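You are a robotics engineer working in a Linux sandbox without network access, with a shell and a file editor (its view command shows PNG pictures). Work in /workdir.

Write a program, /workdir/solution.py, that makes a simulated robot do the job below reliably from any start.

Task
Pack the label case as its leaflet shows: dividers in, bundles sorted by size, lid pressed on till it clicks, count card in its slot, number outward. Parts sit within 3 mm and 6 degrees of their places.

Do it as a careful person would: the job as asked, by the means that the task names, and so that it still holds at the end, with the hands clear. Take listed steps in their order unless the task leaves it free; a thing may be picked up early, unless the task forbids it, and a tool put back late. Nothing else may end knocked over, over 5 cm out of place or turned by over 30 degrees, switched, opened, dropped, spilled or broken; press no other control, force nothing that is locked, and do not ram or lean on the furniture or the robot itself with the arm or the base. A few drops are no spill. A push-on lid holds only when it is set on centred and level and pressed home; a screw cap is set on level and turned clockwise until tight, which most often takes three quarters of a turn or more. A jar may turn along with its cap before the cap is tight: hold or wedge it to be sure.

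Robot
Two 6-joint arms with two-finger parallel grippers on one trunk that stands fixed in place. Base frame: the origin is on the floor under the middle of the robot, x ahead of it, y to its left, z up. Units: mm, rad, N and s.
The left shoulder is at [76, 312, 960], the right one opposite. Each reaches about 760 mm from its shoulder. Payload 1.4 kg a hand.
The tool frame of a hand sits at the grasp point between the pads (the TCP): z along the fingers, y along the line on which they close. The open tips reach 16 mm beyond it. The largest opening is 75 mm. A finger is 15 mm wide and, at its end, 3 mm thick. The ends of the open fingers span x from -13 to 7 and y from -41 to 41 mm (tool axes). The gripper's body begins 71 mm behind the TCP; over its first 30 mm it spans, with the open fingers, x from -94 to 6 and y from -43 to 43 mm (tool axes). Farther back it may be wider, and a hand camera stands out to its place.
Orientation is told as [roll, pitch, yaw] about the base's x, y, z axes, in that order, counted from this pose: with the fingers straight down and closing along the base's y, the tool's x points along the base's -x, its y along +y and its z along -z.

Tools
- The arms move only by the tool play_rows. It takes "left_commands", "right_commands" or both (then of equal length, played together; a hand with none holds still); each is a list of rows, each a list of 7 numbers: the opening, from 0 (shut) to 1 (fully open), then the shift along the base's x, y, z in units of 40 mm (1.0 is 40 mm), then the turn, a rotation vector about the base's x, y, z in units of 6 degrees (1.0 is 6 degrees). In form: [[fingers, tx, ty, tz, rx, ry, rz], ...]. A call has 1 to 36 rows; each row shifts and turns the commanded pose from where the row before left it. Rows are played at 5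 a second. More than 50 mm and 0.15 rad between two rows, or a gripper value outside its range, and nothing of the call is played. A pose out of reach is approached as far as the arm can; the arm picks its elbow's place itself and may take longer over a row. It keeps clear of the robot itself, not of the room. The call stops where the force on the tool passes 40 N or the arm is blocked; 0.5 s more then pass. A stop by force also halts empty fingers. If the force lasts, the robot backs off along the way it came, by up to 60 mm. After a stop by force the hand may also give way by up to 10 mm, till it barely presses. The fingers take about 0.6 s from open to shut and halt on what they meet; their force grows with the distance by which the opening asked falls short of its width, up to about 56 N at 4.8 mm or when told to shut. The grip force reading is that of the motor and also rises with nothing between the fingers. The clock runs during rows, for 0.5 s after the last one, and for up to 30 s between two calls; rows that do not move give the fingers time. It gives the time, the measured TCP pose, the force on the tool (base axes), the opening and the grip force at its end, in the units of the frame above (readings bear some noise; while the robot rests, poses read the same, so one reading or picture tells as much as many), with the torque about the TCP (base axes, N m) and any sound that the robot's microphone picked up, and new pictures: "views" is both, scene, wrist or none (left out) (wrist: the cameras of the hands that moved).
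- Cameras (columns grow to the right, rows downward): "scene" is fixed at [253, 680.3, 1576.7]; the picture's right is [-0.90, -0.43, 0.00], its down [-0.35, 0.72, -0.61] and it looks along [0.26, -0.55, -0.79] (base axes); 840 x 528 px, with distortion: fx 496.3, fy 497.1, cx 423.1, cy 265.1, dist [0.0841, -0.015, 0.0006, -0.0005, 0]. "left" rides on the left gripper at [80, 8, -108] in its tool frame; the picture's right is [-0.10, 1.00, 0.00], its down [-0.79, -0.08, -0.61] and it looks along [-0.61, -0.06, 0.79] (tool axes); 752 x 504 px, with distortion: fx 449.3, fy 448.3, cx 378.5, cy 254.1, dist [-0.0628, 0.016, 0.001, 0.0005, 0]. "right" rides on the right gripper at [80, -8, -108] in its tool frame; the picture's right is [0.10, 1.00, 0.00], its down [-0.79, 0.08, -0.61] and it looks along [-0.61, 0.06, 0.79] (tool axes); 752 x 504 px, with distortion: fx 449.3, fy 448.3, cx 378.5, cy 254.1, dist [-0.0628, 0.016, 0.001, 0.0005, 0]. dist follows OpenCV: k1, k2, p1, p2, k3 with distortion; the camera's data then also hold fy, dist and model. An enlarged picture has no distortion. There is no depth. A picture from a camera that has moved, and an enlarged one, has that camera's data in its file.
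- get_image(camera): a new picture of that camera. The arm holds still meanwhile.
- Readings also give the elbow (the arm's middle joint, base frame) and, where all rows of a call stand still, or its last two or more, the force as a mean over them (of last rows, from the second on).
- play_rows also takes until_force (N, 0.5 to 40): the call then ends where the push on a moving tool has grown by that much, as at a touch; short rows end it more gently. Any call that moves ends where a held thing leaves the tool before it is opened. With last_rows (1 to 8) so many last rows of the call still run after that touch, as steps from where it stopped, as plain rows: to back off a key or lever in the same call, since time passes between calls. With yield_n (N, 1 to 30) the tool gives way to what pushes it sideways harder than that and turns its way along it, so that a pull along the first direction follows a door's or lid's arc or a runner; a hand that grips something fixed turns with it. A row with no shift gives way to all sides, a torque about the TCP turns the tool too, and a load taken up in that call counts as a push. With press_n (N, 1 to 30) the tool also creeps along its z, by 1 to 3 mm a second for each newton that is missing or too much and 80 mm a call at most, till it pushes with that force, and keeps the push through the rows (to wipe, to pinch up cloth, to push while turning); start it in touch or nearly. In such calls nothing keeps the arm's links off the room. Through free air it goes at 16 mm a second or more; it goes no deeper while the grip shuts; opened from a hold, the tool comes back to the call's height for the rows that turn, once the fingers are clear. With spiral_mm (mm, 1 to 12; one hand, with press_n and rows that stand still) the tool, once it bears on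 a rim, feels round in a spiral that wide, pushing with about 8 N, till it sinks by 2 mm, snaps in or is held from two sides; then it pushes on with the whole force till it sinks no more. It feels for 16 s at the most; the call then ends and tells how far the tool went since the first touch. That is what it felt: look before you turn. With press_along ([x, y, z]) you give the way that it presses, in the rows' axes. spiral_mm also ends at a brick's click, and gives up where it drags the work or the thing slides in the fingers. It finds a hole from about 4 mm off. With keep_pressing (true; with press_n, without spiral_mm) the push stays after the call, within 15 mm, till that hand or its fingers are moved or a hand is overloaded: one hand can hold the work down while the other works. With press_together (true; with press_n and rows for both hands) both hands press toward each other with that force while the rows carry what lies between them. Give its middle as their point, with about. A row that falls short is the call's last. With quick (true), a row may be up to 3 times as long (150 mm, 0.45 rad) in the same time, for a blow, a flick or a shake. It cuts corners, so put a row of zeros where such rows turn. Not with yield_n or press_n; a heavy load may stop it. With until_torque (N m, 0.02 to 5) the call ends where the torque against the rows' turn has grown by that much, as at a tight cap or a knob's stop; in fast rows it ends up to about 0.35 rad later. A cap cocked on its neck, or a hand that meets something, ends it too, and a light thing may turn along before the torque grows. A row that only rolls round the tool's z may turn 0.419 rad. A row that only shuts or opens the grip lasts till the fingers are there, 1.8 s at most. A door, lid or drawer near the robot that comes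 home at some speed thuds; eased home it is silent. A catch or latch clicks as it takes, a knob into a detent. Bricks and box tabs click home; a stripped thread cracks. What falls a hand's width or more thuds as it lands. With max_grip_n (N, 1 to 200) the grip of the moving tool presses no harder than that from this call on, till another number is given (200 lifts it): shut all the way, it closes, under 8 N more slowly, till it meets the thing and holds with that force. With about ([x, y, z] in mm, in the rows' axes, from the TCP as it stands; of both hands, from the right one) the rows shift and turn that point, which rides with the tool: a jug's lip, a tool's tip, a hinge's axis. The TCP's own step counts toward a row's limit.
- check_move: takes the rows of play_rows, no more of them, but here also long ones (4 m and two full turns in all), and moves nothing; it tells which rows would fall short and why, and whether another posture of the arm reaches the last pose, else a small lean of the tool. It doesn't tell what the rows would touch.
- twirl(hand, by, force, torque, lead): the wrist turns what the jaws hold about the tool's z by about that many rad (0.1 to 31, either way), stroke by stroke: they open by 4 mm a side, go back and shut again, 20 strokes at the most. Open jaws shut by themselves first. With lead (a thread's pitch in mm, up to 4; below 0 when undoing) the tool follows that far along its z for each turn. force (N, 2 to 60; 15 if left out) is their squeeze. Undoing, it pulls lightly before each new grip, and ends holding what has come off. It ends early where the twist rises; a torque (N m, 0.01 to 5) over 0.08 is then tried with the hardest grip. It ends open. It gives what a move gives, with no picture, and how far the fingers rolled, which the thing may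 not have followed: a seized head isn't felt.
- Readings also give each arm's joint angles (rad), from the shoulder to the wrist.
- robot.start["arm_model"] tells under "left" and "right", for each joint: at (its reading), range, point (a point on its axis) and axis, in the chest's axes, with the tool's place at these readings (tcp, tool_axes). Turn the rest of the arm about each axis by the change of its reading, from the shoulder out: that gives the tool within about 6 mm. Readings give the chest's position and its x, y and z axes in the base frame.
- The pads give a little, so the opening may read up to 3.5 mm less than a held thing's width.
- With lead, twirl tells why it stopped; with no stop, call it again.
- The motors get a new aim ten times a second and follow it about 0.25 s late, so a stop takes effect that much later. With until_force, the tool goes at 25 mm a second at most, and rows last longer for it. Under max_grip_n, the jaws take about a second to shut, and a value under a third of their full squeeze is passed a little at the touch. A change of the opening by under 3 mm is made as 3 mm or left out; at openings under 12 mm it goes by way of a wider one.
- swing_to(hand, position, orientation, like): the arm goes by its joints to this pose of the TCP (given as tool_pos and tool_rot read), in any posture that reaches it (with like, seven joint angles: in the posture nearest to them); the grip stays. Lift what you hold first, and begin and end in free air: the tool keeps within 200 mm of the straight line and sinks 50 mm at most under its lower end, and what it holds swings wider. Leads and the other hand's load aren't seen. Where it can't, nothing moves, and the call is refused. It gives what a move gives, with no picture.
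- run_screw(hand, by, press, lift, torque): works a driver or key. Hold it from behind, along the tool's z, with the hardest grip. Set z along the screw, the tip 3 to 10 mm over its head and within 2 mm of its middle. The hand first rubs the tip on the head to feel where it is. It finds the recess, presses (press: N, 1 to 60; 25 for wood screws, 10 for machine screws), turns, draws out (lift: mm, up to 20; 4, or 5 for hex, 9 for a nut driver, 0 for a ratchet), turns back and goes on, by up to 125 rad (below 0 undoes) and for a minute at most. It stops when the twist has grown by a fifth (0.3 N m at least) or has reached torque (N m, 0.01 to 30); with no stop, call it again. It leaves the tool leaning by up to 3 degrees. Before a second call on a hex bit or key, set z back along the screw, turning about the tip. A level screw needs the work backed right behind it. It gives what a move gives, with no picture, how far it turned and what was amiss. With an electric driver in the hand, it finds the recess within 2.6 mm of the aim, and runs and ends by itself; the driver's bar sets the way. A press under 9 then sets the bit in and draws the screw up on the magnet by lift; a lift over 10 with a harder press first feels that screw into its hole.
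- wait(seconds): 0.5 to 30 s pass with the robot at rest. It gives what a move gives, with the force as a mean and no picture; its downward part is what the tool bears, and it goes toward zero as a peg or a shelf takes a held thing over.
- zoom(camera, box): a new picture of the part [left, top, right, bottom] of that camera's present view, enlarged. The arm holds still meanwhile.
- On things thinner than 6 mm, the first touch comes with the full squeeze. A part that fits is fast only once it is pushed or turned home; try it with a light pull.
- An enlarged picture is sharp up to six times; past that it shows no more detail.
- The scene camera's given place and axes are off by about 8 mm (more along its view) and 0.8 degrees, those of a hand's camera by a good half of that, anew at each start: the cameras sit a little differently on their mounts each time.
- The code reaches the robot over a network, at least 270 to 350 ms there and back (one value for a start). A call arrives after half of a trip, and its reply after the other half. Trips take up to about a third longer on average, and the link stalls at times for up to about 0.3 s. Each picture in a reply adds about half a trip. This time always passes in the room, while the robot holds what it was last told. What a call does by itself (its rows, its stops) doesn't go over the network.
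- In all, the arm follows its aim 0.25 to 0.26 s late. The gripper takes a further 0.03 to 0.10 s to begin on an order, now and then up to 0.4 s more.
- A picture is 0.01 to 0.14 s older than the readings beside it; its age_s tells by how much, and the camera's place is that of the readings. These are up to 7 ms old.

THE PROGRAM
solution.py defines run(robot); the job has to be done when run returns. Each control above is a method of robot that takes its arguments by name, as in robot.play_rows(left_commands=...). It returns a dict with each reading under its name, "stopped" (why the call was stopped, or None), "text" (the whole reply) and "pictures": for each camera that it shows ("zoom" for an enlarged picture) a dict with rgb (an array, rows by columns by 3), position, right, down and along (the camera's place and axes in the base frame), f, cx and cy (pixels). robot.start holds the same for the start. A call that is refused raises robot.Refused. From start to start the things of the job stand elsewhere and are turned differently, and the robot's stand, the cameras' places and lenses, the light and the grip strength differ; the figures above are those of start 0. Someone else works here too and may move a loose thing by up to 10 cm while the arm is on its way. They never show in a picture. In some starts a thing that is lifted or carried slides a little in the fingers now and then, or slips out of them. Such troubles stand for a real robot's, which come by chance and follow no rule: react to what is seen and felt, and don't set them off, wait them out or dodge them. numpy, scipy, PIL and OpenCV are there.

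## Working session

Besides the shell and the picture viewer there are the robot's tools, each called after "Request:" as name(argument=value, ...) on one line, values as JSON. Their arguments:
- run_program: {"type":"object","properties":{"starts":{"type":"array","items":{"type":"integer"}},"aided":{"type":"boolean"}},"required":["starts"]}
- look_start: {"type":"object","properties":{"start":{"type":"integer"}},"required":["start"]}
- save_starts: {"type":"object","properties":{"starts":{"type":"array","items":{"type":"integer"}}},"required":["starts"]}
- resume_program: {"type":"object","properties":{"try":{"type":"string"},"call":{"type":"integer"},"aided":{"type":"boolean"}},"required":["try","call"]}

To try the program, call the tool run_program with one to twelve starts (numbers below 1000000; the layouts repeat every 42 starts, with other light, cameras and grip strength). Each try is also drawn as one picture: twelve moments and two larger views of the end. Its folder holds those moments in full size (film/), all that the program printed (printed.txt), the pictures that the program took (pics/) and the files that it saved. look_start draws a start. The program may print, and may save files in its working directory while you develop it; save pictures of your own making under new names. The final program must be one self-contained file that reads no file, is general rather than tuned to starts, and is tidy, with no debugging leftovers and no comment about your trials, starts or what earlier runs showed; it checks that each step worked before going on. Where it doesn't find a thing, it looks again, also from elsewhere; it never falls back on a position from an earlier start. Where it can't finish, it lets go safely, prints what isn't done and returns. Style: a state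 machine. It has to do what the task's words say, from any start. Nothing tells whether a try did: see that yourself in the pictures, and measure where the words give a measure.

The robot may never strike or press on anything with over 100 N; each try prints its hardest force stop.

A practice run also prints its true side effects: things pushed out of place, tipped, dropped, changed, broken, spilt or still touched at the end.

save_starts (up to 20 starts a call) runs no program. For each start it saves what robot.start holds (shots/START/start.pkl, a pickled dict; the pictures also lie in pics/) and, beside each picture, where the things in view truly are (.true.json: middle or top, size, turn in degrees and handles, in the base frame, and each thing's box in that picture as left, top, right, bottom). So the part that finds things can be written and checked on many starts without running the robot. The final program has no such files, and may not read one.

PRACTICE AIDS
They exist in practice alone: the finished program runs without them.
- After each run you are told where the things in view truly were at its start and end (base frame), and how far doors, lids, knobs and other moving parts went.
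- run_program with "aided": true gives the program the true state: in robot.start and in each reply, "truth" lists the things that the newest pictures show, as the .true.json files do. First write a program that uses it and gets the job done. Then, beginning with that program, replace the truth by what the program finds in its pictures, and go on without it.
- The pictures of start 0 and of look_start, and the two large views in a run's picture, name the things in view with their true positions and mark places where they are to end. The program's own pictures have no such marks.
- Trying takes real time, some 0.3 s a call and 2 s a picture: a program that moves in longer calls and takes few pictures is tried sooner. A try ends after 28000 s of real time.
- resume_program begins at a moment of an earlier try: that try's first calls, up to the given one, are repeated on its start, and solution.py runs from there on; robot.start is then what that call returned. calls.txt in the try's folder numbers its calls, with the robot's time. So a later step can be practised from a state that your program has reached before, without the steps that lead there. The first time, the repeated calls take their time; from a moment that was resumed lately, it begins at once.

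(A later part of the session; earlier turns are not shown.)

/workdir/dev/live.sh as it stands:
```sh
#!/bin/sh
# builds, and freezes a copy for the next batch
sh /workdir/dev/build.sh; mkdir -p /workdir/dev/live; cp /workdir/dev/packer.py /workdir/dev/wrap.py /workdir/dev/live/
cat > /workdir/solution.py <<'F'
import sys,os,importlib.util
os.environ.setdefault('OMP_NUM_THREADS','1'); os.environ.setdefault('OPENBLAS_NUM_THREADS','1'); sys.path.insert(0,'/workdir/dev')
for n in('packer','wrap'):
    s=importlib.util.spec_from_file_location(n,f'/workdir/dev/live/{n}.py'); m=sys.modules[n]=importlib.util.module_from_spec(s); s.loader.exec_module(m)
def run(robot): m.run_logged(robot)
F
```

```bash
cd /workdir && cat dev/src/70_packer.py; sh dev/live.sh; cat dev/sh.sh dev/ev.sh dev/seg.sh
```

```text
# ------------------------------------------------------------------------------ state machine

SURVEY_SPOTS = dict(left=[(-15, 190), (-110, 290), (-240, 250), (-235, 70)],
                    right=[(-40, -130), (-90, -280), (-240, -265), (-235, -80)])
GRIP_FORCE = dict.fromkeys(SIZES, 35) | dict(divider=200, card=200, lid=200, case=200)
LIGHT_GRIP, PRESS_FORCE = 9, 26
PECKS = [(0, 0, 0), (-1.5, 0, 0), (1.5, 0, 0), (0, -1.2, 0), (0, 1.2, 0), (-3, 0, 0), (3, 0, 0)]
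# From this height above its place, a thing is past all that it could land on.
HOME_FROM = dict.fromkeys(SIZES, 9.0) | dict(divider=7.5, card=5.0, lid=4.0)
OVERVIEW = 0.25 * X - Z
TRIES_PER_STEP, LID_STEP = 14, len(STEPS) - 2


class Unfinished(Exception):
    """The job can't be carried on."""


class Slipped(Exception):
    """What the hand held has left it."""


class Blocked(Exception):
    """The arm was stopped on its way, or the case is not where it should be."""


class Packer:
    """Each state is a method that returns the next state."""

    def __init__(self, robot):
        self.robot, self.place = robot, Workplace()
        self.arms = [Arm(robot, "left"), Arm(robot, "right")]
        self.arm = self.step = self.plan = self.lost = self.taken_from = None
        self.packed, self.tries, self.pecks = [None] * len(STEPS), [0] * len(STEPS), 0
        self.unsurveyed = [(arm, spot) for arm in self.arms[::-1] for spot in SURVEY_SPOTS[arm.side]]
        self.index, self.chores = None, []
        self.parked, self.shunned = set(), []

    def run(self):
        state = self.locate
        try:
            while state:
                try:
                    state = state()
                except Slipped:
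                    state = self.recover
                except Blocked:
                    state = self.retry if self.place.held else self.back_away
        except (Unfinished, self.robot.Refused) as trouble:
            print("Stopped:", trouble)
        self.finish()

    # States.

    def locate(self):
        """Finds the station roughly; if no camera shows it, the hands move apart and the cameras look again."""
        pictures = self.robot.start["pictures"]
        for _ in range(3):
            for view in [View(pictures["scene"])] + [arm.view_of(pictures[arm.side]) for arm in self.arms]:
                view.pose = pose(-BOARD_HEIGHT * Z) @ view.pose
                found = find_case(view, "station")
                if found:
                    for arm in self.arms:
                        arm.stand = inverse(pose(BOARD_HEIGHT * Z) @ found[0]) @ arm.foot
                    self.place.robot.pose = self.arms[0].robot_frame
                    return self.survey
            for arm in self.arms:
                arm.move(pose((25, 60 * arm.outward, 0)) @ arm.tool)
            pictures = {name: self.robot.get_image(camera=name)["pictures"][name] for name in pictures}
        raise Unfinished("the case is not to be seen")

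    def survey(self):
        arm, spot = self.unsurveyed.pop(0)
        self.take_stock(spot, [arm])
        return self.choose

    def choose(self):
        """Plans the next move towards the first step that isn't done, after any chore that comes before it."""
        index = (self.packed + [None]).index(None)
        if self.unsurveyed:
            return self.survey
        if self.place.unread():
            return self.identify
        if index != self.index:
            self.index = index
            self.chores = self.slides() * (not 0 < index <= LID_STEP) + [self.inspect] * (index in (LID_STEP, len(STEPS)))
        if self.chores:
            return self.chores.pop(0)
        if index == len(STEPS):
            return None
        self.step, self.tries[index] = STEPS[index], self.tries[index] + 1
        if self.tries[index] > TRIES_PER_STEP:
            raise Unfinished(f"too many tries at the {self.step.kind}")
        loose = self.loose(self.step.kind)
        loose = [t for t in loose if self.place.in_case(t)] or loose
        for relays, limit in ((0, FAIR_COST), (12, 3 * FAIR_COST), (36, np.inf)):
            plans = [self.planner(t).transfer(t, self.step, relays) for t in loose]
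            self.plan = min(plans, key=lambda plan: plan.cost, default=None)
            if self.plan and self.plan.cost < limit:
                return self.approach
        self.chores = self.slides()
        return self.search

    def make_way(self):
        lid = next(iter(self.loose("lid")), None)
        planner = self.planner(lid)
        return self.undertake(planner.lid_aside(lid)) if lid and planner.stretch(self.place.case.pose) > 25 else self.choose

    def fetch_case(self):
        planner = self.planner(self.place.case)
        return self.undertake(planner.case_nearer()) if planner.stretch(self.place.case.pose) > 5 else self.choose

    def present_slot(self):
        place, card = self.place, next(iter(self.loose("card")), None)
        if not card or self.planner(card).transfer(card, STEPS[-1], 0).cost < 3.5:
            return self.choose
        return self.undertake(self.planner(place.case, card, *self.packed).case_for_card(self.packed[-2], card))

    def return_case(self):
        away = difference(self.place.case.pose, pose())
        if length(away[:3]) < 35 and length(away[3:]) < 0.25:
            return self.choose
        return self.undertake(self.planner(self.place.case, *self.packed).case_home(self.packed[-2]))

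    def search(self):
        """Looks where a thing was lost, or at those that can't be got at, and then farther off while any is missing."""
        kind, spots = self.lost or (self.step.kind, [t.middle[:2] for t in self.loose(self.step.kind)] + [self.step.goal[:2, 3]])
        self.lost, sight = None, OVERVIEW + 0.4 * Y * (sum(self.tries) % 3 - 1)
        for spot in spots:
            self.take_stock(spot, self.arms, sight, kind)
        for spot in sorted(sum(SURVEY_SPOTS.values(), []), key=lambda other: length(other - spots[0])):
            if self.place.lacks(kind):
                self.take_stock(spot, self.arms, sight, kind)
        return self.choose

    def identify(self):
        """A bundle that lies on its side is looked at aslant, to tell its size and which way to roll it."""
        place, thing = self.place, self.place.unread()[0]
        for sight in (thing.pose[:3, 2] - Z, -thing.pose[:3, 2] - Z):
            if not thing.print_seen and self.face(thing.middle, self.arms, sight, 230):
                view = self.observe()
                if thing.kind == UNKNOWN:
                    place.things.remove(thing)
                    place.add_patches(view)
                    if place.taken(thing.pose) or place.find_again(view, thing) is False:
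                        break
                    place.things.append(thing)
                place.find_again(view, thing)
        thing.print_seen = True
        return self.choose

    def approach(self):
        plan, thing, place = self.plan, self.plan.thing, self.place
        planned = thing.pose
        self.travel(plan.arm, backed_off(planned @ plan.approach, 30), plan.width + 2 * plan.gap)
        view = self.observe()
        if thing is not place.case and not thing.packed and place.find_again(view, thing) is False:
            return self.miss(thing, thing.middle)
        change = difference(thing.pose, planned)
        unchanged = length(change[:3]) < 6 and length(change[3:]) < 0.15 and not place.add_patches(view)
        return self.grasp if unchanged else self.choose

    def grasp(self):
        plan, thing, arm, place = self.plan, self.plan.thing, self.arm, self.place
        by_edges, skew = thing.kind in PLATES and plan.width > 10, length(difference(plan.grip, plan.approach)[3:])
        askew, wedged = skew > 0.15, skew > 0.25 and thing.kind in PLATES
        tool = backed_off(thing.pose @ plan.approach, 3 * wedged)
        if not (self.reach(backed_off(tool, 22), 2.5) and self.reach(tool, 1.5, until_force=15)):
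            self.shunned.append(tool)
            return self.back_away
        arm.set_fingers(0, max_grip_n=LIGHT_GRIP if by_edges or askew else GRIP_FORCE[thing.kind])
        if not max(plan.width - 4, 0.5) < arm.width < plan.width + 2.5 + 2 * askew:
            arm.set_fingers(max(arm.width, plan.width) + 2 * plan.gap)
            self.shunned.append(tool)
            return self.back_away
        if plan.deed == "slide":
            return self.slide
        off = difference(inverse(arm.tool) @ thing.pose, inverse(plan.approach)) * (1, 0, 1, 0, 1, 0)
        place.held, place.as_gripped, self.taken_from = thing, nudged(inverse(plan.grip), off), thing.pose
        place.in_hand, self.pecks = place.as_gripped, 0
        arm.move(backed_off(arm.tool, 18), pace=4 if askew else 6)
        if wedged:
            arm.move(pose(20 * Z) @ arm.tool, pace=4)
            self.doubt_board()
        if askew and not by_edges:
            arm.set_fingers(0, max_grip_n=GRIP_FORCE[thing.kind])
        return self.carry

    def slide(self):
        arm, thing, place = self.arm, self.plan.thing, self.place
        start = arm.tool
        self.reach(self.plan.target @ inverse(thing.pose) @ start, 2.5)
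        change = levelled(arm.tool @ inverse(start))
        self.let_go()
        self.doubt_board()
        if thing is place.case or thing.packed:
            place.move_case(change @ place.case.pose, start[:3, 3])
        else:
            thing.pose = change @ thing.pose
        self.take_stock(thing.middle[:2], [arm])
        return self.choose

    def carry(self):
        place, plan = self.place, self.plan
        self.check_held()
        if plan.deed != "put back" and self.arm.falls_short(self.aim(15 * Z)):
            return self.put_back
        self.travel(self.arm, self.aim(32 * Z))
        view = self.observe()
        if plan.deed == "pack":
            return self.insert
        crowded = plan.deed == "relay" and any(length(t.middle - plan.target[:3, 3]) < 60 for t in place.add_patches(view))
        return self.put_back if crowded else self.set_down

    def set_down(self):
        if self.place.held.kind not in PLATES:
            self.steer(6 * Z, 4.0)
            self.lower(0 * Z)
        elif not (self.steer(16 * Z, 0.8) and self.lower(2 * Z) < 3):
            return self.retry
        return self.release

    def insert(self):
        kind, lean = self.step.kind, (self.plan.target @ self.plan.grip)[:3, 2] * (1, 1, 0)
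        peck = self.step.goal[:3, :3] @ PECKS[self.pecks % len(PECKS)] - lean
        if kind in SIZES:
            aside = np.sign(np.diff(BUNDLE_Y[kind])[0]) * 2.0 * Y
            stages = [(30 * Z + aside, 1.3), (21 * Z + aside, 3.0), (17 * Z + peck, 0.9)]
        else:
            stages = dict(divider=[(17 * Z + peck, 0.9)], card=[(15 * Z + peck, 0.8)], lid=[(28 * Z, 2.0), (15 * Z + peck, 1.0)])[kind]
        for offset, tolerance in stages:
            self.steer(offset, tolerance)
        height = self.release_height()
        if height + self.lower(height * Z + peck) > max(height + 1.5, HOME_FROM[kind]):
            return self.retry
        return self.press if kind == "lid" else self.release

    def retry(self):
        self.pecks += 1
        if self.pecks > len(PECKS) and self.plan.deed == "put back":
            return self.release
        self.arm.move(pose(15 * Z) @ self.arm.tool, pace=6)
        if self.pecks > len(PECKS):
            return self.put_back
        if self.plan.deed == "pack" and not self.place.case_seen and self.face(self.place.case.middle, [self.arm]):
            self.observe()
        return self.carry

    def put_back(self):
        self.shunned.append(self.aim(0 * Z))
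        self.plan, self.pecks = self.plan._replace(deed="put back", target=self.taken_from), 0
        return self.carry

    def press(self):
        self.arm.play(np.zeros((15, 6)), press_n=PRESS_FORCE, press_along=[0, 0, -1])
        clicked = "snap" in self.arm.reply.get("heard", "")
        self.arm.play(np.zeros((12, 6)), press_n=1, press_along=[0, 0, -1])
        self.arm.command = self.arm.reading
        return self.release if clicked else self.retry

    def release(self):
        thing = self.place.held
        self.let_go()
        if self.plan.deed == "pack":
            thing.pose = self.place.case.pose @ self.step.goal
        else:
            thing.pose = settled(thing, thing.pose, self.place.level_under(thing))
        return self.verify

    def verify(self):
        thing, step = self.plan.thing, self.step if self.plan.deed == "pack" else None
        if self.examine(thing, step, None if thing.kind in PLATES else self.observe()) is False:
            return self.miss(thing, thing.middle)
        if step and self.seated(thing, step):
            thing.packed, self.packed[self.index] = True, thing
            thing.pose = thing.pose if thing.kind in SIZES else self.place.case.pose @ step.goal
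        return self.choose

    def inspect(self):
        """Looks over all that is packed and uncovered; what has come out of place is to be done again."""
        if self.face(self.place.case.middle, self.arms):
            view, covered = self.observe(), LID_STEP if self.packed[LID_STEP] else 0
            for index, thing in list(enumerate(self.packed))[covered:]:
                if thing and (self.examine(thing, STEPS[index], view) is False or not self.seated(thing, STEPS[index])):
                    thing.packed, self.packed[index] = False, None
        return self.choose

    def back_away(self):
        spot = self.arm.tool[:2, 3]
        self.arm.move(backed_off(self.arm.tool, 30), pace=8)
        self.unsurveyed.append((self.arm, spot))
        return self.choose

    def recover(self):
        thing, self.place.held = self.place.held, None
        self.arm.move(backed_off(self.arm.tool, 30), pace=8)
        return self.miss(thing, self.arm.tool[:3, 3])

    def finish(self):
        if self.place.held:
            self.arm.move(pose(-self.arm.tool[2, 3] * Z) @ self.arm.tool, pace=5, until_force=12)
            self.let_go()
        for arm in self.arms * bool(self.arm):
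            self.park(arm)
        left = [step.kind for step, thing in zip(STEPS, self.packed) if thing is None]
        print("Not done: " + ", ".join(left) if left else "The case is packed.")

    # Actions that the states share.

    def planner(self, *without):
        return Planner(self.place, self.arms, (self.place.held, *without), self.shunned)

    def loose(self, kind):
        return [t for t in self.place.things if t.kind == kind and not t.packed]

    def slides(self):
        """The chores that get the case to where the step needs it, each a few times over in case it is interrupted."""
        chores = ([self.make_way, self.fetch_case], [self.present_slot], [self.return_case])[max(self.index - LID_STEP, 0)]
        return [chore for chore in chores for _ in range(3)]

    def undertake(self, plan):
        self.plan, change = plan, difference(plan.target, plan.thing.pose)
        worthwhile = length(change[:3]) > 12 or length(change[3:]) > 0.1
        return self.approach if worthwhile and np.isfinite(plan.cost) else self.choose

    def miss(self, thing, near):
        self.place.things.remove(thing)
        self.lost = thing.kind, [near[:2]]
        return self.search

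    def doubt_board(self):
        for arm in self.arms:
            arm.doubt_stand()

    def observe(self):
        self.check_held()
        return self.place.observe(self.arm)

    def check_held(self):
        if self.place.held and self.arm.width < max(self.plan.width - 5, 0.4):
            raise Slipped

    def park(self, arm):
        if arm not in self.parked:
            aside = arm.robot_frame @ pose((290, 520 * arm.outward, 960)) @ FINGERS_DOWN
            arm.opening = WIDE_OPEN
            arm.move(*self.planner().path(arm, aside), pace=48)
            self.parked.add(arm)

    def travel(self, arm, tool, opening=WIDE_OPEN):
        for other in self.arms:
            if other is not arm:
                self.park(other)
        self.arm, arm.opening = arm, 0 if self.place.held else min(opening, WIDE_OPEN)
        self.parked.discard(arm)
        if not arm.move(*self.planner().path(arm, tool), pace=32 if self.place.held else 48):
            self.check_held()
            raise Blocked

    def face(self, spot, arms, sight=OVERVIEW, distance=290):
        """Takes a hand camera to where it shows a spot; whether there is such a place."""
        found = self.planner().viewpoint(arms, spot, sight, distance)
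        if found:
            self.travel(*found)
        return bool(found)

    def take_stock(self, spot, arms, sight=OVERVIEW, sought=None):
        if self.face((*spot, 10), arms, sight):
            self.place.take_stock(self.observe(), sought)

    def examine(self, thing, step, view):
        """Finds a thing again in a view, and from closer ones until it shows, seated if a step is given."""
        found = view and self.place.find_again(view, thing)
        across = thing.pose[:3, 1] * np.sign(thing.pose[:3, 1] @ (X - self.arm.outward * Y))
        for sight in (across - Z, X - Z, OVERVIEW):
            if found and (not step or self.seated(thing, step)):
                break
            if self.face(thing.middle, [self.arm], sight, 210):
                found = self.place.find_again(self.observe(), thing)
        return found

    def reach(self, tool, tolerance, **options):
        """Moves the tool to a pose, by its readings; whether it got there."""
        for _ in range(4):
            if length(difference(tool, self.arm.tool)[:3]) < tolerance:
                return True
            if not self.arm.move(tool, pace=6, **options):
                return False
        return length(difference(tool, self.arm.tool)[:3]) < 2 * tolerance

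    def let_go(self):
        self.arm.set_fingers(max(self.plan.width + 5, 13))
        self.place.held = None
        self.arm.move(backed_off(self.arm.tool, 15), pace=6)
        self.arm.move(backed_off(self.arm.tool, 35), pace=18)

    def target(self):
        return self.place.case.pose @ self.plan.target if self.plan.deed == "pack" else self.plan.target

    def aim(self, offset):
        """The tool pose that has the held thing at its target plus an offset."""
        return pose(self.place.case.pose[:3, :3] @ offset) @ self.target() @ inverse(self.place.in_hand)

    def steer(self, offset, tolerance):
        """Brings the held thing to its target plus an offset, by sight; whether it got there."""
        held = self.place.held
        corners = CORNERS[CORNERS[:, 2] < 0] * held.half
        for _ in range(5):
            astray = length((self.aim(offset) - self.arm.tool)[:2, 3]) > 20
            if astray or self.arm.falls_short(self.aim(15 * Z)) or self.plan.deed == "pack" and not self.place.case_seen:
                raise Blocked
            self.arm.move(self.aim(offset), pace=4)
            self.observe()
            miss = apply(held.pose, corners) - apply(self.aim(offset) @ self.place.in_hand, corners)
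            if np.abs(miss[:, :2]).max() < tolerance and abs(miss[:, 2].mean()) < 2.5:
                return True
        return False

    def lower(self, offset):
        """Lowers the held thing in short steps towards its target plus an offset; returns how far above that it stops."""
        arm, goal = self.arm, self.aim(offset)
        for _ in range(12):
            above, lag = arm.tool[2, 3] - goal[2, 3], arm.lag[2]
            if above < 0.7 or lag > 4:
                break
            arm.move(pose((above - lag - np.clip(above, 1, 3)) * Z) @ goal, touching=True)
            self.check_held()
        self.observe()
        return above

    def release_height(self):
        """The least height above its place at which the fingers can open without touching anything."""
        heights = np.linspace(0, RELEASE_HEIGHT[self.step.kind], 12)[2:]
        tools = pose(heights[:, None] * Z) @ self.aim(0 * Z)
        room = self.planner().relief.room(tools, hand_points(max(self.plan.width + 5, 13)))
        return min(heights[room >= 2], default=heights[-1])

    def seated(self, thing, step):
        misses = difference(thing.pose, self.place.case.pose @ step.goal @ thing.twins())
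        play = (4.8, 4.8, 3.2) if thing.kind in PLATES else 3.2
        return length(misses[0, :3] / play) < 1 and length(misses[:, 3:]).min() < 0.11


def run(robot):
    Packer(robot).run()
#!/bin/sh
# compact view of a run log
grep -v '^   #' /workdir/runs/$1/out.txt | grep -v '^== \(carry\|grasp\|approach\|choose\|verify\|insert\|release\)' | sed -E 's/tool \[[^]]*\] //; s/ +/ /g; s/\[ /[/g; s/([0-9]\.[0-9])[0-9]([] ])/\1\2/g' | cut -c1-170
#!/bin/sh
# unusual events of a run
awk '/^  L[0-9]/{l=$1} /^== (retry|search|recover|back_away|finish|inspect|tamp|put_back)|False [01]\.|again .* None|STOP|heard|Stopped|Error|again .* True .*moved/{print l,$0} /^PLAN/{if($3==s)print l,$0; s=$3}' /workdir/runs/$1/out.txt | grep -v 'again .* True' | sed -E 's/ +/ /g; s/\[ /[/g; s/([0-9])\.[0-9]*([] ,])/\1\2/g; s/real [0-9]+ cpu [0-9]+//; s/moved.*ERR/ERR/; s/ target.*//; s/stopped in row//; s/F \[[^]]*\]//' | cut -c1-${2:-125} | uniq -f1
#!/bin/sh
# part of a run log between two looks
sed -n "/^  L$2 /,/^  L$3 /p" /workdir/runs/$1/out.txt | sed -E 's/ +/ /g; s/\[ /[/g; s/ \]/]/g; s/([0-9]\.[0-9])[0-9]([] ])/\1\2/g; s/ real .*//; s/ t[0-9.]+ / /' | cut -c1-${4:-190}
```

Request:
run_program(starts=[47,86,113,59,63,131,133,137,138,143,147,151], aided=true)

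```text
start 47: the program ran to its end; ended at 1655 s after 807 calls; force stops 0; side effects: none; picture: runs/023_start47/film.png
truly, at the start (base frame, mm): divider middle [700.0, 345.0, 753.0], turned 0.0 degrees; divider middle [645.0, 345.0, 753.0], turned 0.0 degrees; xxl label bundle middle [446.0, 384.0, 752.0], turned -52.0 degrees; xxxl label bundle middle [442.0, 262.0, 752.0], turned 94.0 degrees; xl label bundle middle [458.0, 205.0, 752.0], turned -85.0 degrees; xxxl label bundle middle [444.0, 142.0, 752.0], turned -177.0 degrees; xxxl label bundle middle [452.0, -5.0, 752.0], turned -83.0 degrees; xxl label bundle middle [428.0, -92.0, 752.0], turned 102.0 degrees; xl label bundle middle [480.0, -206.0, 752.0], turned -122.0 degrees; xxxl label bundle middle [510.0, -119.0, 752.0], turned 120.0 degrees; xxl label bundle middle [643.0, -141.0, 752.0], turned 92.0 degrees; count card middle [590.0, 345.0, 760.0], turned -90.0 degrees; case lid middle [550.0, 100.0, 764.0], turned -90.0 degrees; small square tray middle [520.0, -390.0, 741.0], turned -90.0 degrees; spare label bundle middle [485.0, -278.0, 742.0], turned -84.0 degrees; thread reel middle [565.0, -280.0, 757.0], turned 90.0 degrees
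truly, at the end (base frame, mm): divider middle [512.0, 149.0, 766.0], turned -88.0 degrees; divider middle [516.0, 53.0, 766.0], turned -87.0 degrees; xxl label bundle middle [515.0, 100.0, 765.0], turned -87.0 degrees; xxxl label bundle middle [519.0, 4.0, 765.0], turned 93.0 degrees; xl label bundle middle [512.0, 169.0, 765.0], turned -87.0 degrees; xxxl label bundle middle [518.0, 32.0, 765.0], turned -87.0 degrees; xxxl label bundle middle [520.0, -25.0, 765.0], turned -87.0 degrees; xxl label bundle middle [513.0, 129.0, 765.0], turned 93.0 degrees; xl label bundle middle [510.0, 197.0, 765.0], turned -87.0 degrees; xxxl label bundle middle [521.0, -53.0, 765.0], turned 93.0 degrees; xxl label bundle middle [516.0, 71.0, 765.0], turned 93.0 degrees; count card middle [590.0, 345.0, 760.0], turned -90.0 degrees; case lid middle [520.0, 73.0, 781.0], turned -87.0 degrees; small square tray middle [520.0, -390.0, 741.0], turned -90.0 degrees; spare label bundle middle [485.0, -278.0, 742.0], turned -84.0 degrees; thread reel middle [565.0, -280.0, 757.0], turned 90.0 degrees
Not done: lid, card [1, 2, 2, 1, 1, 1, 2, 1, 1, 1, 1, 15, 0]

start 86: the program ran to its end; ended at 844 s after 567 calls; force stops 0; side effects: none; picture: runs/023_start86/film.png
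truly, at the start (base frame, mm): divider middle [650.0, 145.0, 753.0], turned 0.0 degrees; divider middle [595.0, 145.0, 753.0], turned 0.0 degrees; xxl label bundle middle [374.0, 145.0, 752.0], turned -111.0 degrees; xxxl label bundle middle [475.0, 106.0, 752.0], turned 75.0 degrees; xl label bundle middle [376.0, 11.0, 752.0], turned 166.0 degrees; xxxl label bundle middle [423.0, -71.0, 752.0], turned -119.0 degrees; xxxl label bundle middle [371.0, -205.0, 752.0], turned 7.0 degrees; xxl label bundle middle [435.0, -262.0, 752.0], turned -168.0 degrees; xl label bundle middle [381.0, -408.0, 752.0], turned -102.0 degrees; xxxl label bundle middle [493.0, -312.0, 752.0], turned -142.0 degrees; xxl label bundle middle [560.0, -304.0, 752.0], turned 26.0 degrees; count card middle [540.0, 145.0, 760.0], turned -90.0 degrees; case lid middle [500.0, -100.0, 764.0], turned -90.0 degrees; l label bundle middle [408.0, -135.0, 752.0], turned -94.0 degrees; green work board middle [535.0, -100.0, 740.0], turned -90.0 degrees; square mast middle [647.0, 560.0, 840.0], turned -90.0 degrees
truly, at the end (base frame, mm): divider middle [591.0, -21.0, 757.0], turned 91.0 degrees; divider middle [593.0, -117.0, 757.0], turned 91.0 degrees; xxl label bundle middle [591.0, -39.0, 756.0], turned -89.0 degrees; xxxl label bundle middle [595.0, -222.0, 756.0], turned 92.0 degrees; xl label bundle middle [590.0, -1.0, 756.0], turned -89.0 degrees; xxxl label bundle middle [593.0, -165.0, 756.0], turned -89.0 degrees; xxxl label bundle middle [594.0, -136.0, 756.0], turned -89.0 degrees; xxl label bundle middle [593.0, -97.0, 756.0], turned -89.0 degrees; xl label bundle middle [590.0, 28.0, 756.0], turned -89.0 degrees; xxxl label bundle middle [594.0, -193.0, 756.0], turned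 -89.0 degrees; xxl label bundle middle [592.0, -67.0, 756.0], turned 91.0 degrees; count card middle [544.0, -215.0, 764.0], turned -89.0 degrees; case lid middle [592.0, -97.0, 773.0], turned -89.0 degrees; spare label bundle middle [435.0, -478.0, 742.0], turned -84.0 degrees; small square tray middle [470.0, -590.0, 741.0], turned -90.0 degrees; thread reel middle [515.0, -480.0, 757.0], turned 90.0 degrees
The case is packed. [2, 1, 1, 1, 1, 1, 2, 1, 1, 1, 1, 1, 1]

start 113: the program ran to its end; ended at 866 s after 518 calls; force stops 0; side effects: none; picture: runs/023_start113/film.png
truly, at the start (base frame, mm): divider middle [500.0, 245.0, 753.0], turned 0.0 degrees; divider middle [445.0, 245.0, 753.0], turned 0.0 degrees; xxl label bundle middle [293.0, 257.0, 752.0], turned 123.0 degrees; xxxl label bundle middle [211.0, 172.0, 750.0], turned -99.0 degrees; xl label bundle middle [258.0, 105.0, 752.0], turned -85.0 degrees; xxxl label bundle middle [278.0, 35.0, 752.0], turned 160.0 degrees; xxxl label bundle middle [252.0, -105.0, 752.0], turned -83.0 degrees; xxl label bundle middle [225.0, -156.0, 752.0], turned 81.0 degrees; xl label bundle middle [228.0, -297.0, 752.0], turned 78.0 degrees; xxxl label bundle middle [335.0, -212.0, 752.0], turned -101.0 degrees; xxl label bundle middle [479.0, -251.0, 752.0], turned 131.0 degrees; count card middle [390.0, 245.0, 760.0], turned -90.0 degrees; case lid middle [350.0, 0.0, 764.0], turned -90.0 degrees; l label bundle middle [258.0, -35.0, 752.0], turned -94.0 degrees; green work board middle [385.0, 0.0, 740.0], turned -90.0 degrees; label case middle [463.0, 0.0, 748.0], turned -90.0 degrees
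truly, at the end (base frame, mm): divider middle [478.0, 77.0, 757.0], turned -90.0 degrees; divider middle [477.0, -20.0, 757.0], turned -90.0 degrees; xxl label bundle middle [477.0, 57.0, 756.0], turned 90.0 degrees; xxxl label bundle middle [477.0, -125.0, 756.0], turned 90.0 degrees; xl label bundle middle [477.0, 97.0, 756.0], turned -90.0 degrees; xxxl label bundle middle [477.0, -39.0, 756.0], turned 90.0 degrees; xxxl label bundle middle [477.0, -97.0, 756.0], turned -90.0 degrees; xxl label bundle middle [477.0, 0.0, 756.0], turned -90.0 degrees; xl label bundle middle [479.0, 125.0, 756.0], turned 90.0 degrees; xxxl label bundle middle [477.0, -68.0, 756.0], turned -90.0 degrees; xxl label bundle middle [476.0, 28.0, 756.0], turned 90.0 degrees; count card middle [426.0, -117.0, 764.0], turned -90.0 degrees; case lid middle [477.0, 0.0, 773.0], turned -90.0 degrees; small square tray middle [320.0, -490.0, 741.0], turned -90.0 degrees; thread reel middle [365.0, -380.0, 757.0], turned 90.0 degrees; spare label bundle middle [285.0, -378.0, 742.0], turned -84.0 degrees
The case is packed. [1, 1, 1, 2, 1, 1, 2, 1, 1, 3, 4, 1, 1]

start 59: the program ran to its end; ended at 745 s after 446 calls; force stops 0; side effects: none; picture: runs/023_start59/film.png
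truly, at the start (base frame, mm): divider middle [550.0, 295.0, 753.0], turned 0.0 degrees; divider middle [495.0, 295.0, 753.0], turned 0.0 degrees; xxl label bundle middle [326.0, 278.0, 752.0], turned -72.0 degrees; xxxl label bundle middle [272.0, 218.0, 752.0], turned 160.0 degrees; xl label bundle middle [327.0, 150.0, 752.0], turned -86.0 degrees; xxxl label bundle middle [331.0, 95.0, 752.0], turned -166.0 degrees; xxxl label bundle middle [330.0, -93.0, 752.0], turned -16.0 degrees; xxl label bundle middle [264.0, -138.0, 751.0], turned 70.0 degrees; xl label bundle middle [348.0, -298.0, 744.0], turned -65.0 degrees; xxxl label bundle middle [389.0, -175.0, 752.0], turned -28.0 degrees; xxl label bundle middle [512.0, -239.0, 752.0], turned 72.0 degrees; count card middle [440.0, 295.0, 760.0], turned -90.0 degrees; case lid middle [400.0, 50.0, 764.0], turned -90.0 degrees; l label bundle middle [308.0, 15.0, 752.0], turned -94.0 degrees; spare label bundle middle [335.0, -328.0, 742.0], turned -84.0 degrees; thread reel middle [415.0, -330.0, 757.0], turned 90.0 degrees
truly, at the end (base frame, mm): divider middle [528.0, 127.0, 757.0], turned -90.0 degrees; divider middle [528.0, 30.0, 757.0], turned -90.0 degrees; xxl label bundle middle [528.0, 108.0, 756.0], turned -90.0 degrees; xxxl label bundle middle [528.0, -74.0, 756.0], turned 90.0 degrees; xl label bundle middle [527.0, 146.0, 756.0], turned -90.0 degrees; xxxl label bundle middle [527.0, -46.0, 756.0], turned 90.0 degrees; xxxl label bundle middle [528.0, -17.0, 756.0], turned -90.0 degrees; xxl label bundle middle [527.0, 51.0, 756.0], turned 89.0 degrees; xl label bundle middle [528.0, 175.0, 756.0], turned 90.0 degrees; xxxl label bundle middle [528.0, 11.0, 756.0], turned -90.0 degrees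; xxl label bundle middle [527.0, 79.0, 756.0], turned 90.0 degrees; count card middle [477.0, -65.0, 764.0], turned -90.0 degrees; case lid middle [528.0, 51.0, 773.0], turned -90.0 degrees; small square tray middle [370.0, -440.0, 741.0], turned -90.0 degrees; spare label bundle middle [335.0, -329.0, 742.0], turned -83.0 degrees; thread reel middle [415.0, -330.0, 757.0], turned 90.0 degrees
The case is packed. [1, 1, 1, 3, 1, 1, 4, 1, 1, 1, 1, 1, 1]

start 63: the program ran to its end; ended at 1194 s after 585 calls; force stops 4, the hardest at 40 N; side effects: none; picture: runs/023_start63/film.png
truly, at the start (base frame, mm): divider middle [600.0, 345.0, 753.0], turned 0.0 degrees; divider middle [545.0, 345.0, 753.0], turned 0.0 degrees; xxl label bundle middle [415.0, 374.0, 752.0], turned -113.0 degrees; xxxl label bundle middle [432.0, 302.0, 752.0], turned 135.0 degrees; xl label bundle middle [347.0, 259.0, 752.0], turned 66.0 degrees; xxxl label bundle middle [295.0, 144.0, 744.0], turned -15.0 degrees; xxxl label bundle middle [331.0, 11.0, 752.0], turned 61.0 degrees; xxl label bundle middle [376.0, -79.0, 752.0], turned -152.0 degrees; xl label bundle middle [301.0, -202.0, 747.0], turned 18.0 degrees; xxxl label bundle middle [464.0, -154.0, 752.0], turned 145.0 degrees; xxl label bundle middle [507.0, -95.0, 752.0], turned -98.0 degrees; count card middle [490.0, 345.0, 760.0], turned -90.0 degrees; case lid middle [450.0, 100.0, 764.0], turned -90.0 degrees; l label bundle middle [358.0, 65.0, 752.0], turned -94.0 degrees; spare label bundle middle [385.0, -278.0, 742.0], turned -84.0 degrees; green work board middle [485.0, 100.0, 740.0], turned -90.0 degrees
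truly, at the end (base frame, mm): divider middle [578.0, 177.0, 757.0], turned 90.0 degrees; divider middle [577.0, 80.0, 757.0], turned -90.0 degrees; xxl label bundle middle [576.0, 157.0, 756.0], turned -90.0 degrees; xxxl label bundle middle [576.0, 60.0, 756.0], turned 90.0 degrees; xl label bundle middle [577.0, 197.0, 756.0], turned 90.0 degrees; xxxl label bundle middle [578.0, -26.0, 756.0], turned -90.0 degrees; xxxl label bundle middle [577.0, 32.0, 756.0], turned 90.0 degrees; xxl label bundle middle [577.0, 129.0, 756.0], turned -90.0 degrees; xl label bundle middle [576.0, 225.0, 756.0], turned 90.0 degrees; xxxl label bundle middle [577.0, 3.0, 756.0], turned 90.0 degrees; xxl label bundle middle [577.0, 101.0, 756.0], turned -90.0 degrees; count card middle [527.0, -17.0, 764.0], turned -90.0 degrees; case lid middle [577.0, 100.0, 773.0], turned -90.0 degrees; small square tray middle [420.0, -390.0, 741.0], turned -90.0 degrees; spare label bundle middle [385.0, -278.0, 742.0], turned -84.0 degrees; thread reel middle [465.0, -280.0, 757.0], turned 90.0 degrees
The case is packed. [1, 2, 1, 1, 1, 11, 1, 1, 1, 1, 4, 1, 1]

start 131: the program ran to its end; ended at 2499 s after 1683 calls; force stops 0; side effects: none; picture: runs/023_start131/film.png
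truly, at the start (base frame, mm): divider middle [700.0, 345.0, 753.0], turned 0.0 degrees; divider middle [645.0, 345.0, 753.0], turned 0.0 degrees; xxl label bundle middle [446.0, 384.0, 752.0], turned -52.0 degrees; xxxl label bundle middle [442.0, 262.0, 752.0], turned 94.0 degrees; xl label bundle middle [458.0, 205.0, 752.0], turned -85.0 degrees; xxxl label bundle middle [444.0, 142.0, 752.0], turned -177.0 degrees; xxxl label bundle middle [452.0, -5.0, 752.0], turned -83.0 degrees; xxl label bundle middle [428.0, -92.0, 752.0], turned 102.0 degrees; xl label bundle middle [480.0, -206.0, 752.0], turned -122.0 degrees; xxxl label bundle middle [510.0, -119.0, 752.0], turned 119.0 degrees; xxl label bundle middle [643.0, -141.0, 752.0], turned 92.0 degrees; count card middle [590.0, 345.0, 760.0], turned -90.0 degrees; case lid middle [550.0, 100.0, 764.0], turned -90.0 degrees; l label bundle middle [458.0, 65.0, 752.0], turned -94.0 degrees; small square tray middle [520.0, -390.0, 741.0], turned -90.0 degrees; spare label bundle middle [485.0, -278.0, 742.0], turned -84.0 degrees
truly, at the end (base frame, mm): divider middle [642.0, 200.0, 762.0], turned -90.0 degrees; divider middle [660.0, 83.0, 754.0], turned 1.0 degrees; xxl label bundle middle [643.0, 179.0, 756.0], turned -89.0 degrees; xxxl label bundle middle [644.0, 28.0, 756.0], turned 91.0 degrees; xl label bundle middle [642.0, 219.0, 756.0], turned -89.0 degrees; xxxl label bundle middle [644.0, 56.0, 756.0], turned -89.0 degrees; xxxl label bundle middle [643.0, 84.0, 763.0], turned -89.0 degrees; xxl label bundle middle [643.0, 150.0, 756.0], turned 91.0 degrees; xl label bundle middle [642.0, 248.0, 756.0], turned -89.0 degrees; xxxl label bundle middle [646.0, -1.0, 756.0], turned 91.0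 degrees; xxl label bundle middle [643.0, 122.0, 756.0], turned 91.0 degrees; count card middle [591.0, 345.0, 760.0], turned -90.0 degrees; case lid middle [584.0, 101.0, 769.0], turned -89.0 degrees; small square tray middle [520.0, -390.0, 741.0], turned -90.0 degrees; spare label bundle middle [485.0, -278.0, 742.0], turned -84.0 degrees; thread reel middle [565.0, -280.0, 757.0], turned 90.0 degrees
Not done: lid, card [1, 2, 1, 1, 1, 1, 3, 7, 1, 1, 1, 15, 0]

start 133: the program ran to its end; ended at 768 s after 478 calls; force stops 0; side effects: none; picture: runs/023_start133/film.png
truly, at the start (base frame, mm): divider middle [550.0, 195.0, 753.0], turned 0.0 degrees; divider middle [495.0, 195.0, 753.0], turned 0.0 degrees; xxl label bundle middle [349.0, 203.0, 752.0], turned -112.0 degrees; xxxl label bundle middle [273.0, 114.0, 752.0], turned 161.0 degrees; xl label bundle middle [244.0, 19.0, 744.0], turned 27.0 degrees; xxxl label bundle middle [327.0, -6.0, 752.0], turned -67.0 degrees; xxxl label bundle middle [256.0, -130.0, 748.0], turned 94.0 degrees; xxl label bundle middle [313.0, -253.0, 752.0], turned -111.0 degrees; xl label bundle middle [293.0, -319.0, 752.0], turned 99.0 degrees; xxxl label bundle middle [405.0, -285.0, 752.0], turned -85.0 degrees; xxl label bundle middle [503.0, -278.0, 752.0], turned 80.0 degrees; count card middle [440.0, 195.0, 760.0], turned -90.0 degrees; case lid middle [400.0, -50.0, 764.0], turned -90.0 degrees; l label bundle middle [308.0, -85.0, 752.0], turned -94.0 degrees; green work board middle [435.0, -50.0, 740.0], turned -90.0 degrees; label case middle [513.0, -50.0, 748.0], turned -90.0 degrees
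truly, at the end (base frame, mm): divider middle [527.0, 27.0, 757.0], turned -90.0 degrees; divider middle [527.0, -70.0, 757.0], turned -90.0 degrees; xxl label bundle middle [528.0, 7.0, 756.0], turned -90.0 degrees; xxxl label bundle middle [526.0, -90.0, 756.0], turned 90.0 degrees; xl label bundle middle [527.0, 75.0, 756.0], turned 90.0 degrees; xxxl label bundle middle [528.0, -118.0, 756.0], turned -90.0 degrees; xxxl label bundle middle [527.0, -175.0, 756.0], turned -90.0 degrees; xxl label bundle middle [528.0, -50.0, 756.0], turned -90.0 degrees; xl label bundle middle [527.0, 46.0, 756.0], turned 90.0 degrees; xxxl label bundle middle [528.0, -146.0, 756.0], turned -90.0 degrees; xxl label bundle middle [526.0, -22.0, 756.0], turned 90.0 degrees; count card middle [477.0, -167.0, 764.0], turned -90.0 degrees; case lid middle [527.0, -50.0, 773.0], turned -90.0 degrees; small square tray middle [370.0, -540.0, 741.0], turned -90.0 degrees; spare label bundle middle [335.0, -428.0, 742.0], turned -84.0 degrees; thread reel middle [415.0, -430.0, 757.0], turned 90.0 degrees
The case is packed. [1, 1, 2, 4, 1, 2, 1, 1, 1, 1, 2, 1, 1]

start 137: the program ran to its end; ended at 725 s after 442 calls; force stops 0; side effects: none; picture: runs/023_start137/film.png
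truly, at the start (base frame, mm): divider middle [600.0, 245.0, 753.0], turned 0.0 degrees; divider middle [545.0, 245.0, 753.0], turned 0.0 degrees; xxl label bundle middle [360.0, 291.0, 752.0], turned -74.0 degrees; xxxl label bundle middle [324.0, 229.0, 752.0], turned 99.0 degrees; xl label bundle middle [358.0, 105.0, 752.0], turned -85.0 degrees; xxxl label bundle middle [374.0, 13.0, 752.0], turned 100.0 degrees; xxxl label bundle middle [352.0, -105.0, 752.0], turned -83.0 degrees; xxl label bundle middle [368.0, -180.0, 752.0], turned 132.0 degrees; xl label bundle middle [293.0, -255.0, 744.0], turned 164.0 degrees; xxxl label bundle middle [427.0, -200.0, 752.0], turned -12.0 degrees; xxl label bundle middle [546.0, -293.0, 752.0], turned 25.0 degrees; count card middle [490.0, 245.0, 760.0], turned -90.0 degrees; case lid middle [450.0, 0.0, 764.0], turned -90.0 degrees; l label bundle middle [358.0, -35.0, 752.0], turned -94.0 degrees; green work board middle [485.0, 0.0, 740.0], turned -90.0 degrees; label case middle [563.0, 0.0, 748.0], turned -90.0 degrees
truly, at the end (base frame, mm): divider middle [574.0, 78.0, 757.0], turned -90.0 degrees; divider middle [573.0, -20.0, 757.0], turned -90.0 degrees; xxl label bundle middle [575.0, 58.0, 756.0], turned -90.0 degrees; xxxl label bundle middle [572.0, -124.0, 756.0], turned 90.0 degrees; xl label bundle middle [575.0, 96.0, 756.0], turned -90.0 degrees; xxxl label bundle middle [573.0, -96.0, 756.0], turned 90.0 degrees; xxxl label bundle middle [573.0, -67.0, 756.0], turned -90.0 degrees; xxl label bundle middle [574.0, 30.0, 756.0], turned 90.0 degrees; xl label bundle middle [574.0, 126.0, 756.0], turned -90.0 degrees; xxxl label bundle middle [573.0, -39.0, 756.0], turned -90.0 degrees; xxl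 label bundle middle [575.0, 0.0, 756.0], turned 90.0 degrees; count card middle [523.0, -116.0, 764.0], turned -90.0 degrees; case lid middle [574.0, 1.0, 773.0], turned -91.0 degrees; small square tray middle [420.0, -490.0, 741.0], turned -90.0 degrees; spare label bundle middle [385.0, -378.0, 742.0], turned -84.0 degrees; thread reel middle [465.0, -380.0, 757.0], turned 90.0 degrees
The case is packed. [1, 1, 1, 3, 1, 1, 1, 1, 1, 1, 2, 1, 1]

start 138: the program ran to its end; ended at 1992 s after 972 calls; force stops 0; side effects: none; picture: runs/023_start138/film.png
truly, at the start (base frame, mm): divider middle [700.0, 295.0, 753.0], turned 0.0 degrees; divider middle [645.0, 295.0, 753.0], turned 0.0 degrees; xxl label bundle middle [438.0, 330.0, 752.0], turned -44.0 degrees; xxxl label bundle middle [482.0, 222.0, 752.0], turned -77.0 degrees; xl label bundle middle [422.0, 157.0, 752.0], turned 127.0 degrees; xxxl label bundle middle [452.0, 85.0, 752.0], turned -95.0 degrees; xxxl label bundle middle [414.0, -54.0, 751.0], turned -68.0 degrees; xxl label bundle middle [395.0, -106.0, 744.0], turned -26.0 degrees; xl label bundle middle [434.0, -182.0, 752.0], turned -118.0 degrees; xxxl label bundle middle [536.0, -208.0, 752.0], turned 2.0 degrees; xxl label bundle middle [626.0, -183.0, 752.0], turned 146.0 degrees; count card middle [590.0, 295.0, 760.0], turned -90.0 degrees; case lid middle [558.0, 97.0, 764.0], turned 92.0 degrees; spare label bundle middle [485.0, -328.0, 742.0], turned -84.0 degrees; small square tray middle [520.0, -440.0, 741.0], turned -90.0 degrees; thread reel middle [565.0, -330.0, 757.0], turned 90.0 degrees
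truly, at the end (base frame, mm): divider middle [630.0, 126.0, 763.0], turned -90.0 degrees; divider middle [631.0, 28.0, 762.0], turned -91.0 degrees; xxl label bundle middle [632.0, 109.0, 756.0], turned -90.0 degrees; xxxl label bundle middle [631.0, -74.0, 756.0], turned -91.0 degrees; xl label bundle middle [633.0, 149.0, 756.0], turned 90.0 degrees; xxxl label bundle middle [632.0, 10.0, 756.0], turned -91.0 degrees; xxxl label bundle middle [631.0, -46.0, 756.0], turned -91.0 degrees; xxl label bundle middle [632.0, 53.0, 756.0], turned 91.0 degrees; xl label bundle middle [633.0, 178.0, 756.0], turned -90.0 degrees; xxxl label bundle middle [631.0, -18.0, 756.0], turned 89.0 degrees; xxl label bundle middle [632.0, 81.0, 756.0], turned 90.0 degrees; count card middle [586.0, 296.0, 760.0], turned -90.0 degrees; case lid middle [546.0, 17.0, 771.0], turned 89.0 degrees; small square tray middle [520.0, -440.0, 741.0], turned -90.0 degrees; spare label bundle middle [485.0, -328.0, 742.0], turned -84.0 degrees; thread reel middle [565.0, -330.0, 757.0], turned 90.0 degrees
Not done: lid, card [2, 2, 1, 1, 1, 2, 3, 1, 1, 2, 1, 15, 0]

start 143: the program ran to its end; ended at 740 s after 456 calls; force stops 0; side effects: none; picture: runs/023_start143/film.png
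truly, at the start (base frame, mm): divider middle [550.0, 295.0, 753.0], turned 0.0 degrees; divider middle [495.0, 295.0, 753.0], turned 0.0 degrees; xxl label bundle middle [326.0, 278.0, 752.0], turned -72.0 degrees; xxxl label bundle middle [272.0, 218.0, 752.0], turned 160.0 degrees; xl label bundle middle [327.0, 150.0, 752.0], turned -86.0 degrees; xxxl label bundle middle [331.0, 95.0, 752.0], turned -166.0 degrees; xxxl label bundle middle [330.0, -93.0, 752.0], turned -16.0 degrees; xxl label bundle middle [264.0, -138.0, 751.0], turned 70.0 degrees; xl label bundle middle [348.0, -297.0, 744.0], turned -65.0 degrees; xxxl label bundle middle [389.0, -175.0, 752.0], turned -28.0 degrees; count card middle [440.0, 295.0, 760.0], turned -90.0 degrees; case lid middle [400.0, 50.0, 764.0], turned -90.0 degrees; l label bundle middle [308.0, 15.0, 752.0], turned -94.0 degrees; green work board middle [435.0, 50.0, 740.0], turned -90.0 degrees; spare label bundle middle [335.0, -328.0, 742.0], turned -84.0 degrees; thread reel middle [415.0, -330.0, 757.0], turned 90.0 degrees
truly, at the end (base frame, mm): divider middle [527.0, 127.0, 757.0], turned -90.0 degrees; divider middle [527.0, 30.0, 757.0], turned -91.0 degrees; xxl label bundle middle [527.0, 107.0, 756.0], turned -90.0 degrees; xxxl label bundle middle [526.0, -47.0, 756.0], turned 90.0 degrees; xl label bundle middle [527.0, 146.0, 756.0], turned -90.0 degrees; xxxl label bundle middle [526.0, -18.0, 756.0], turned 90.0 degrees; xxxl label bundle middle [527.0, -75.0, 756.0], turned -90.0 degrees; xxl label bundle middle [528.0, 50.0, 756.0], turned 90.0 degrees; xl label bundle middle [526.0, 174.0, 756.0], turned 90.0 degrees; xxxl label bundle middle [526.0, 10.0, 756.0], turned -90.0 degrees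; xxl label bundle middle [527.0, 78.0, 756.0], turned 90.0 degrees; count card middle [478.0, -66.0, 764.0], turned -90.0 degrees; case lid middle [527.0, 50.0, 773.0], turned -90.0 degrees; small square tray middle [370.0, -440.0, 741.0], turned -90.0 degrees; spare label bundle middle [335.0, -328.0, 742.0], turned -84.0 degrees; thread reel middle [415.0, -330.0, 757.0], turned 90.0 degrees
The case is packed. [1, 1, 1, 3, 1, 1, 3, 1, 1, 1, 1, 1, 1]

start 147: the program ran to its end; ended at 764 s after 490 calls; force stops 10, the hardest at 40 N; side effects: none; picture: runs/023_start147/film.png
truly, at the start (base frame, mm): divider middle [600.0, 345.0, 753.0], turned 0.0 degrees; divider middle [545.0, 345.0, 753.0], turned 0.0 degrees; xxl label bundle middle [415.0, 374.0, 752.0], turned -113.0 degrees; xxxl label bundle middle [432.0, 302.0, 752.0], turned 135.0 degrees; xl label bundle middle [347.0, 259.0, 752.0], turned 66.0 degrees; xxxl label bundle middle [295.0, 144.0, 744.0], turned -15.0 degrees; xxxl label bundle middle [331.0, 11.0, 752.0], turned 61.0 degrees; xxl label bundle middle [376.0, -79.0, 752.0], turned -152.0 degrees; xl label bundle middle [301.0, -202.0, 747.0], turned 18.0 degrees; xxxl label bundle middle [464.0, -154.0, 752.0], turned 145.0 degrees; xxl label bundle middle [507.0, -95.0, 752.0], turned -98.0 degrees; count card middle [490.0, 345.0, 760.0], turned -90.0 degrees; case lid middle [450.0, 100.0, 764.0], turned -90.0 degrees; l label bundle middle [358.0, 65.0, 752.0], turned -94.0 degrees; spare label bundle middle [385.0, -278.0, 742.0], turned -84.0 degrees; thread reel middle [465.0, -280.0, 757.0], turned 90.0 degrees
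truly, at the end (base frame, mm): divider middle [578.0, 176.0, 757.0], turned 90.0 degrees; divider middle [577.0, 80.0, 757.0], turned -90.0 degrees; xxl label bundle middle [577.0, 157.0, 756.0], turned -90.0 degrees; xxxl label bundle middle [579.0, 60.0, 756.0], turned 90.0 degrees; xl label bundle middle [577.0, 196.0, 756.0], turned 90.0 degrees; xxxl label bundle middle [577.0, -26.0, 756.0], turned -90.0 degrees; xxxl label bundle middle [577.0, 32.0, 756.0], turned 90.0 degrees; xxl label bundle middle [577.0, 128.0, 756.0], turned -90.0 degrees; xl label bundle middle [577.0, 225.0, 756.0], turned 90.0 degrees; xxxl label bundle middle [577.0, 4.0, 756.0], turned 90.0 degrees; xxl label bundle middle [577.0, 100.0, 756.0], turned -90.0 degrees; count card middle [527.0, -16.0, 764.0], turned -90.0 degrees; case lid middle [578.0, 100.0, 773.0], turned -90.0 degrees; small square tray middle [420.0, -390.0, 741.0], turned -90.0 degrees; spare label bundle middle [385.0, -278.0, 742.0], turned -84.0 degrees; thread reel middle [465.0, -280.0, 757.0], turned 90.0 degrees
The case is packed. [1, 4, 1, 1, 1, 1, 1, 1, 1, 1, 3, 1, 2]

start 151: the program ran to its end; ended at 1812 s after 887 calls; force stops 1, the hardest at 43 N; side effects: none; picture: runs/023_start151/film.png
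truly, at the start (base frame, mm): divider middle [650.0, 195.0, 753.0], turned 0.0 degrees; divider middle [595.0, 195.0, 753.0], turned 0.0 degrees; xxl label bundle middle [350.0, 215.0, 746.0], turned 163.0 degrees; xxxl label bundle middle [402.0, 125.0, 752.0], turned -83.0 degrees; xl label bundle middle [408.0, 55.0, 752.0], turned -85.0 degrees; xxxl label bundle middle [389.0, -21.0, 752.0], turned 138.0 degrees; xxxl label bundle middle [422.0, -150.0, 752.0], turned 70.0 degrees; xxl label bundle middle [372.0, -234.0, 752.0], turned 158.0 degrees; xl label bundle middle [467.0, -393.0, 744.0], turned 100.0 degrees; xxxl label bundle middle [480.0, -276.0, 752.0], turned 109.0 degrees; xxl label bundle middle [579.0, -301.0, 752.0], turned -70.0 degrees; count card middle [540.0, 195.0, 760.0], turned -90.0 degrees; case lid middle [500.0, -50.0, 764.0], turned -90.0 degrees; l label bundle middle [408.0, -85.0, 752.0], turned -94.0 degrees; green work board middle [535.0, -50.0, 740.0], turned -90.0 degrees; label case middle [613.0, -50.0, 748.0], turned -90.0 degrees
truly, at the end (base frame, mm): divider middle [539.0, 93.0, 757.0], turned 84.0 degrees; divider middle [529.0, -4.0, 757.0], turned 84.0 degrees; xxl label bundle middle [537.0, 73.0, 756.0], turned 84.0 degrees; xxxl label bundle middle [525.0, -22.0, 756.0], turned -96.0 degrees; xl label bundle middle [540.0, 113.0, 756.0], turned -96.0 degrees; xxxl label bundle middle [516.0, -107.0, 756.0], turned 84.0 degrees; xxxl label bundle middle [520.0, -79.0, 756.0], turned 84.0 degrees; xxl label bundle middle [532.0, 45.0, 756.0], turned 84.0 degrees; xl label bundle middle [543.0, 142.0, 756.0], turned 84.0 degrees; xxxl label bundle middle [522.0, -50.0, 756.0], turned 84.0 degrees;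 xxl label bundle middle [529.0, 17.0, 756.0], turned -96.0 degrees; count card middle [540.0, 195.0, 760.0], turned -90.0 degrees; case lid middle [500.0, -78.0, 782.0], turned -85.0 degrees; spare label bundle middle [435.0, -428.0, 742.0], turned -84.0 degrees; small square tray middle [470.0, -540.0, 741.0], turned -90.0 degrees; thread reel middle [515.0, -430.0, 757.0], turned 90.0 degrees
Not done: lid, card [1, 1, 1, 3, 1, 1, 1, 1, 1, 1, 2, 15, 0]
```

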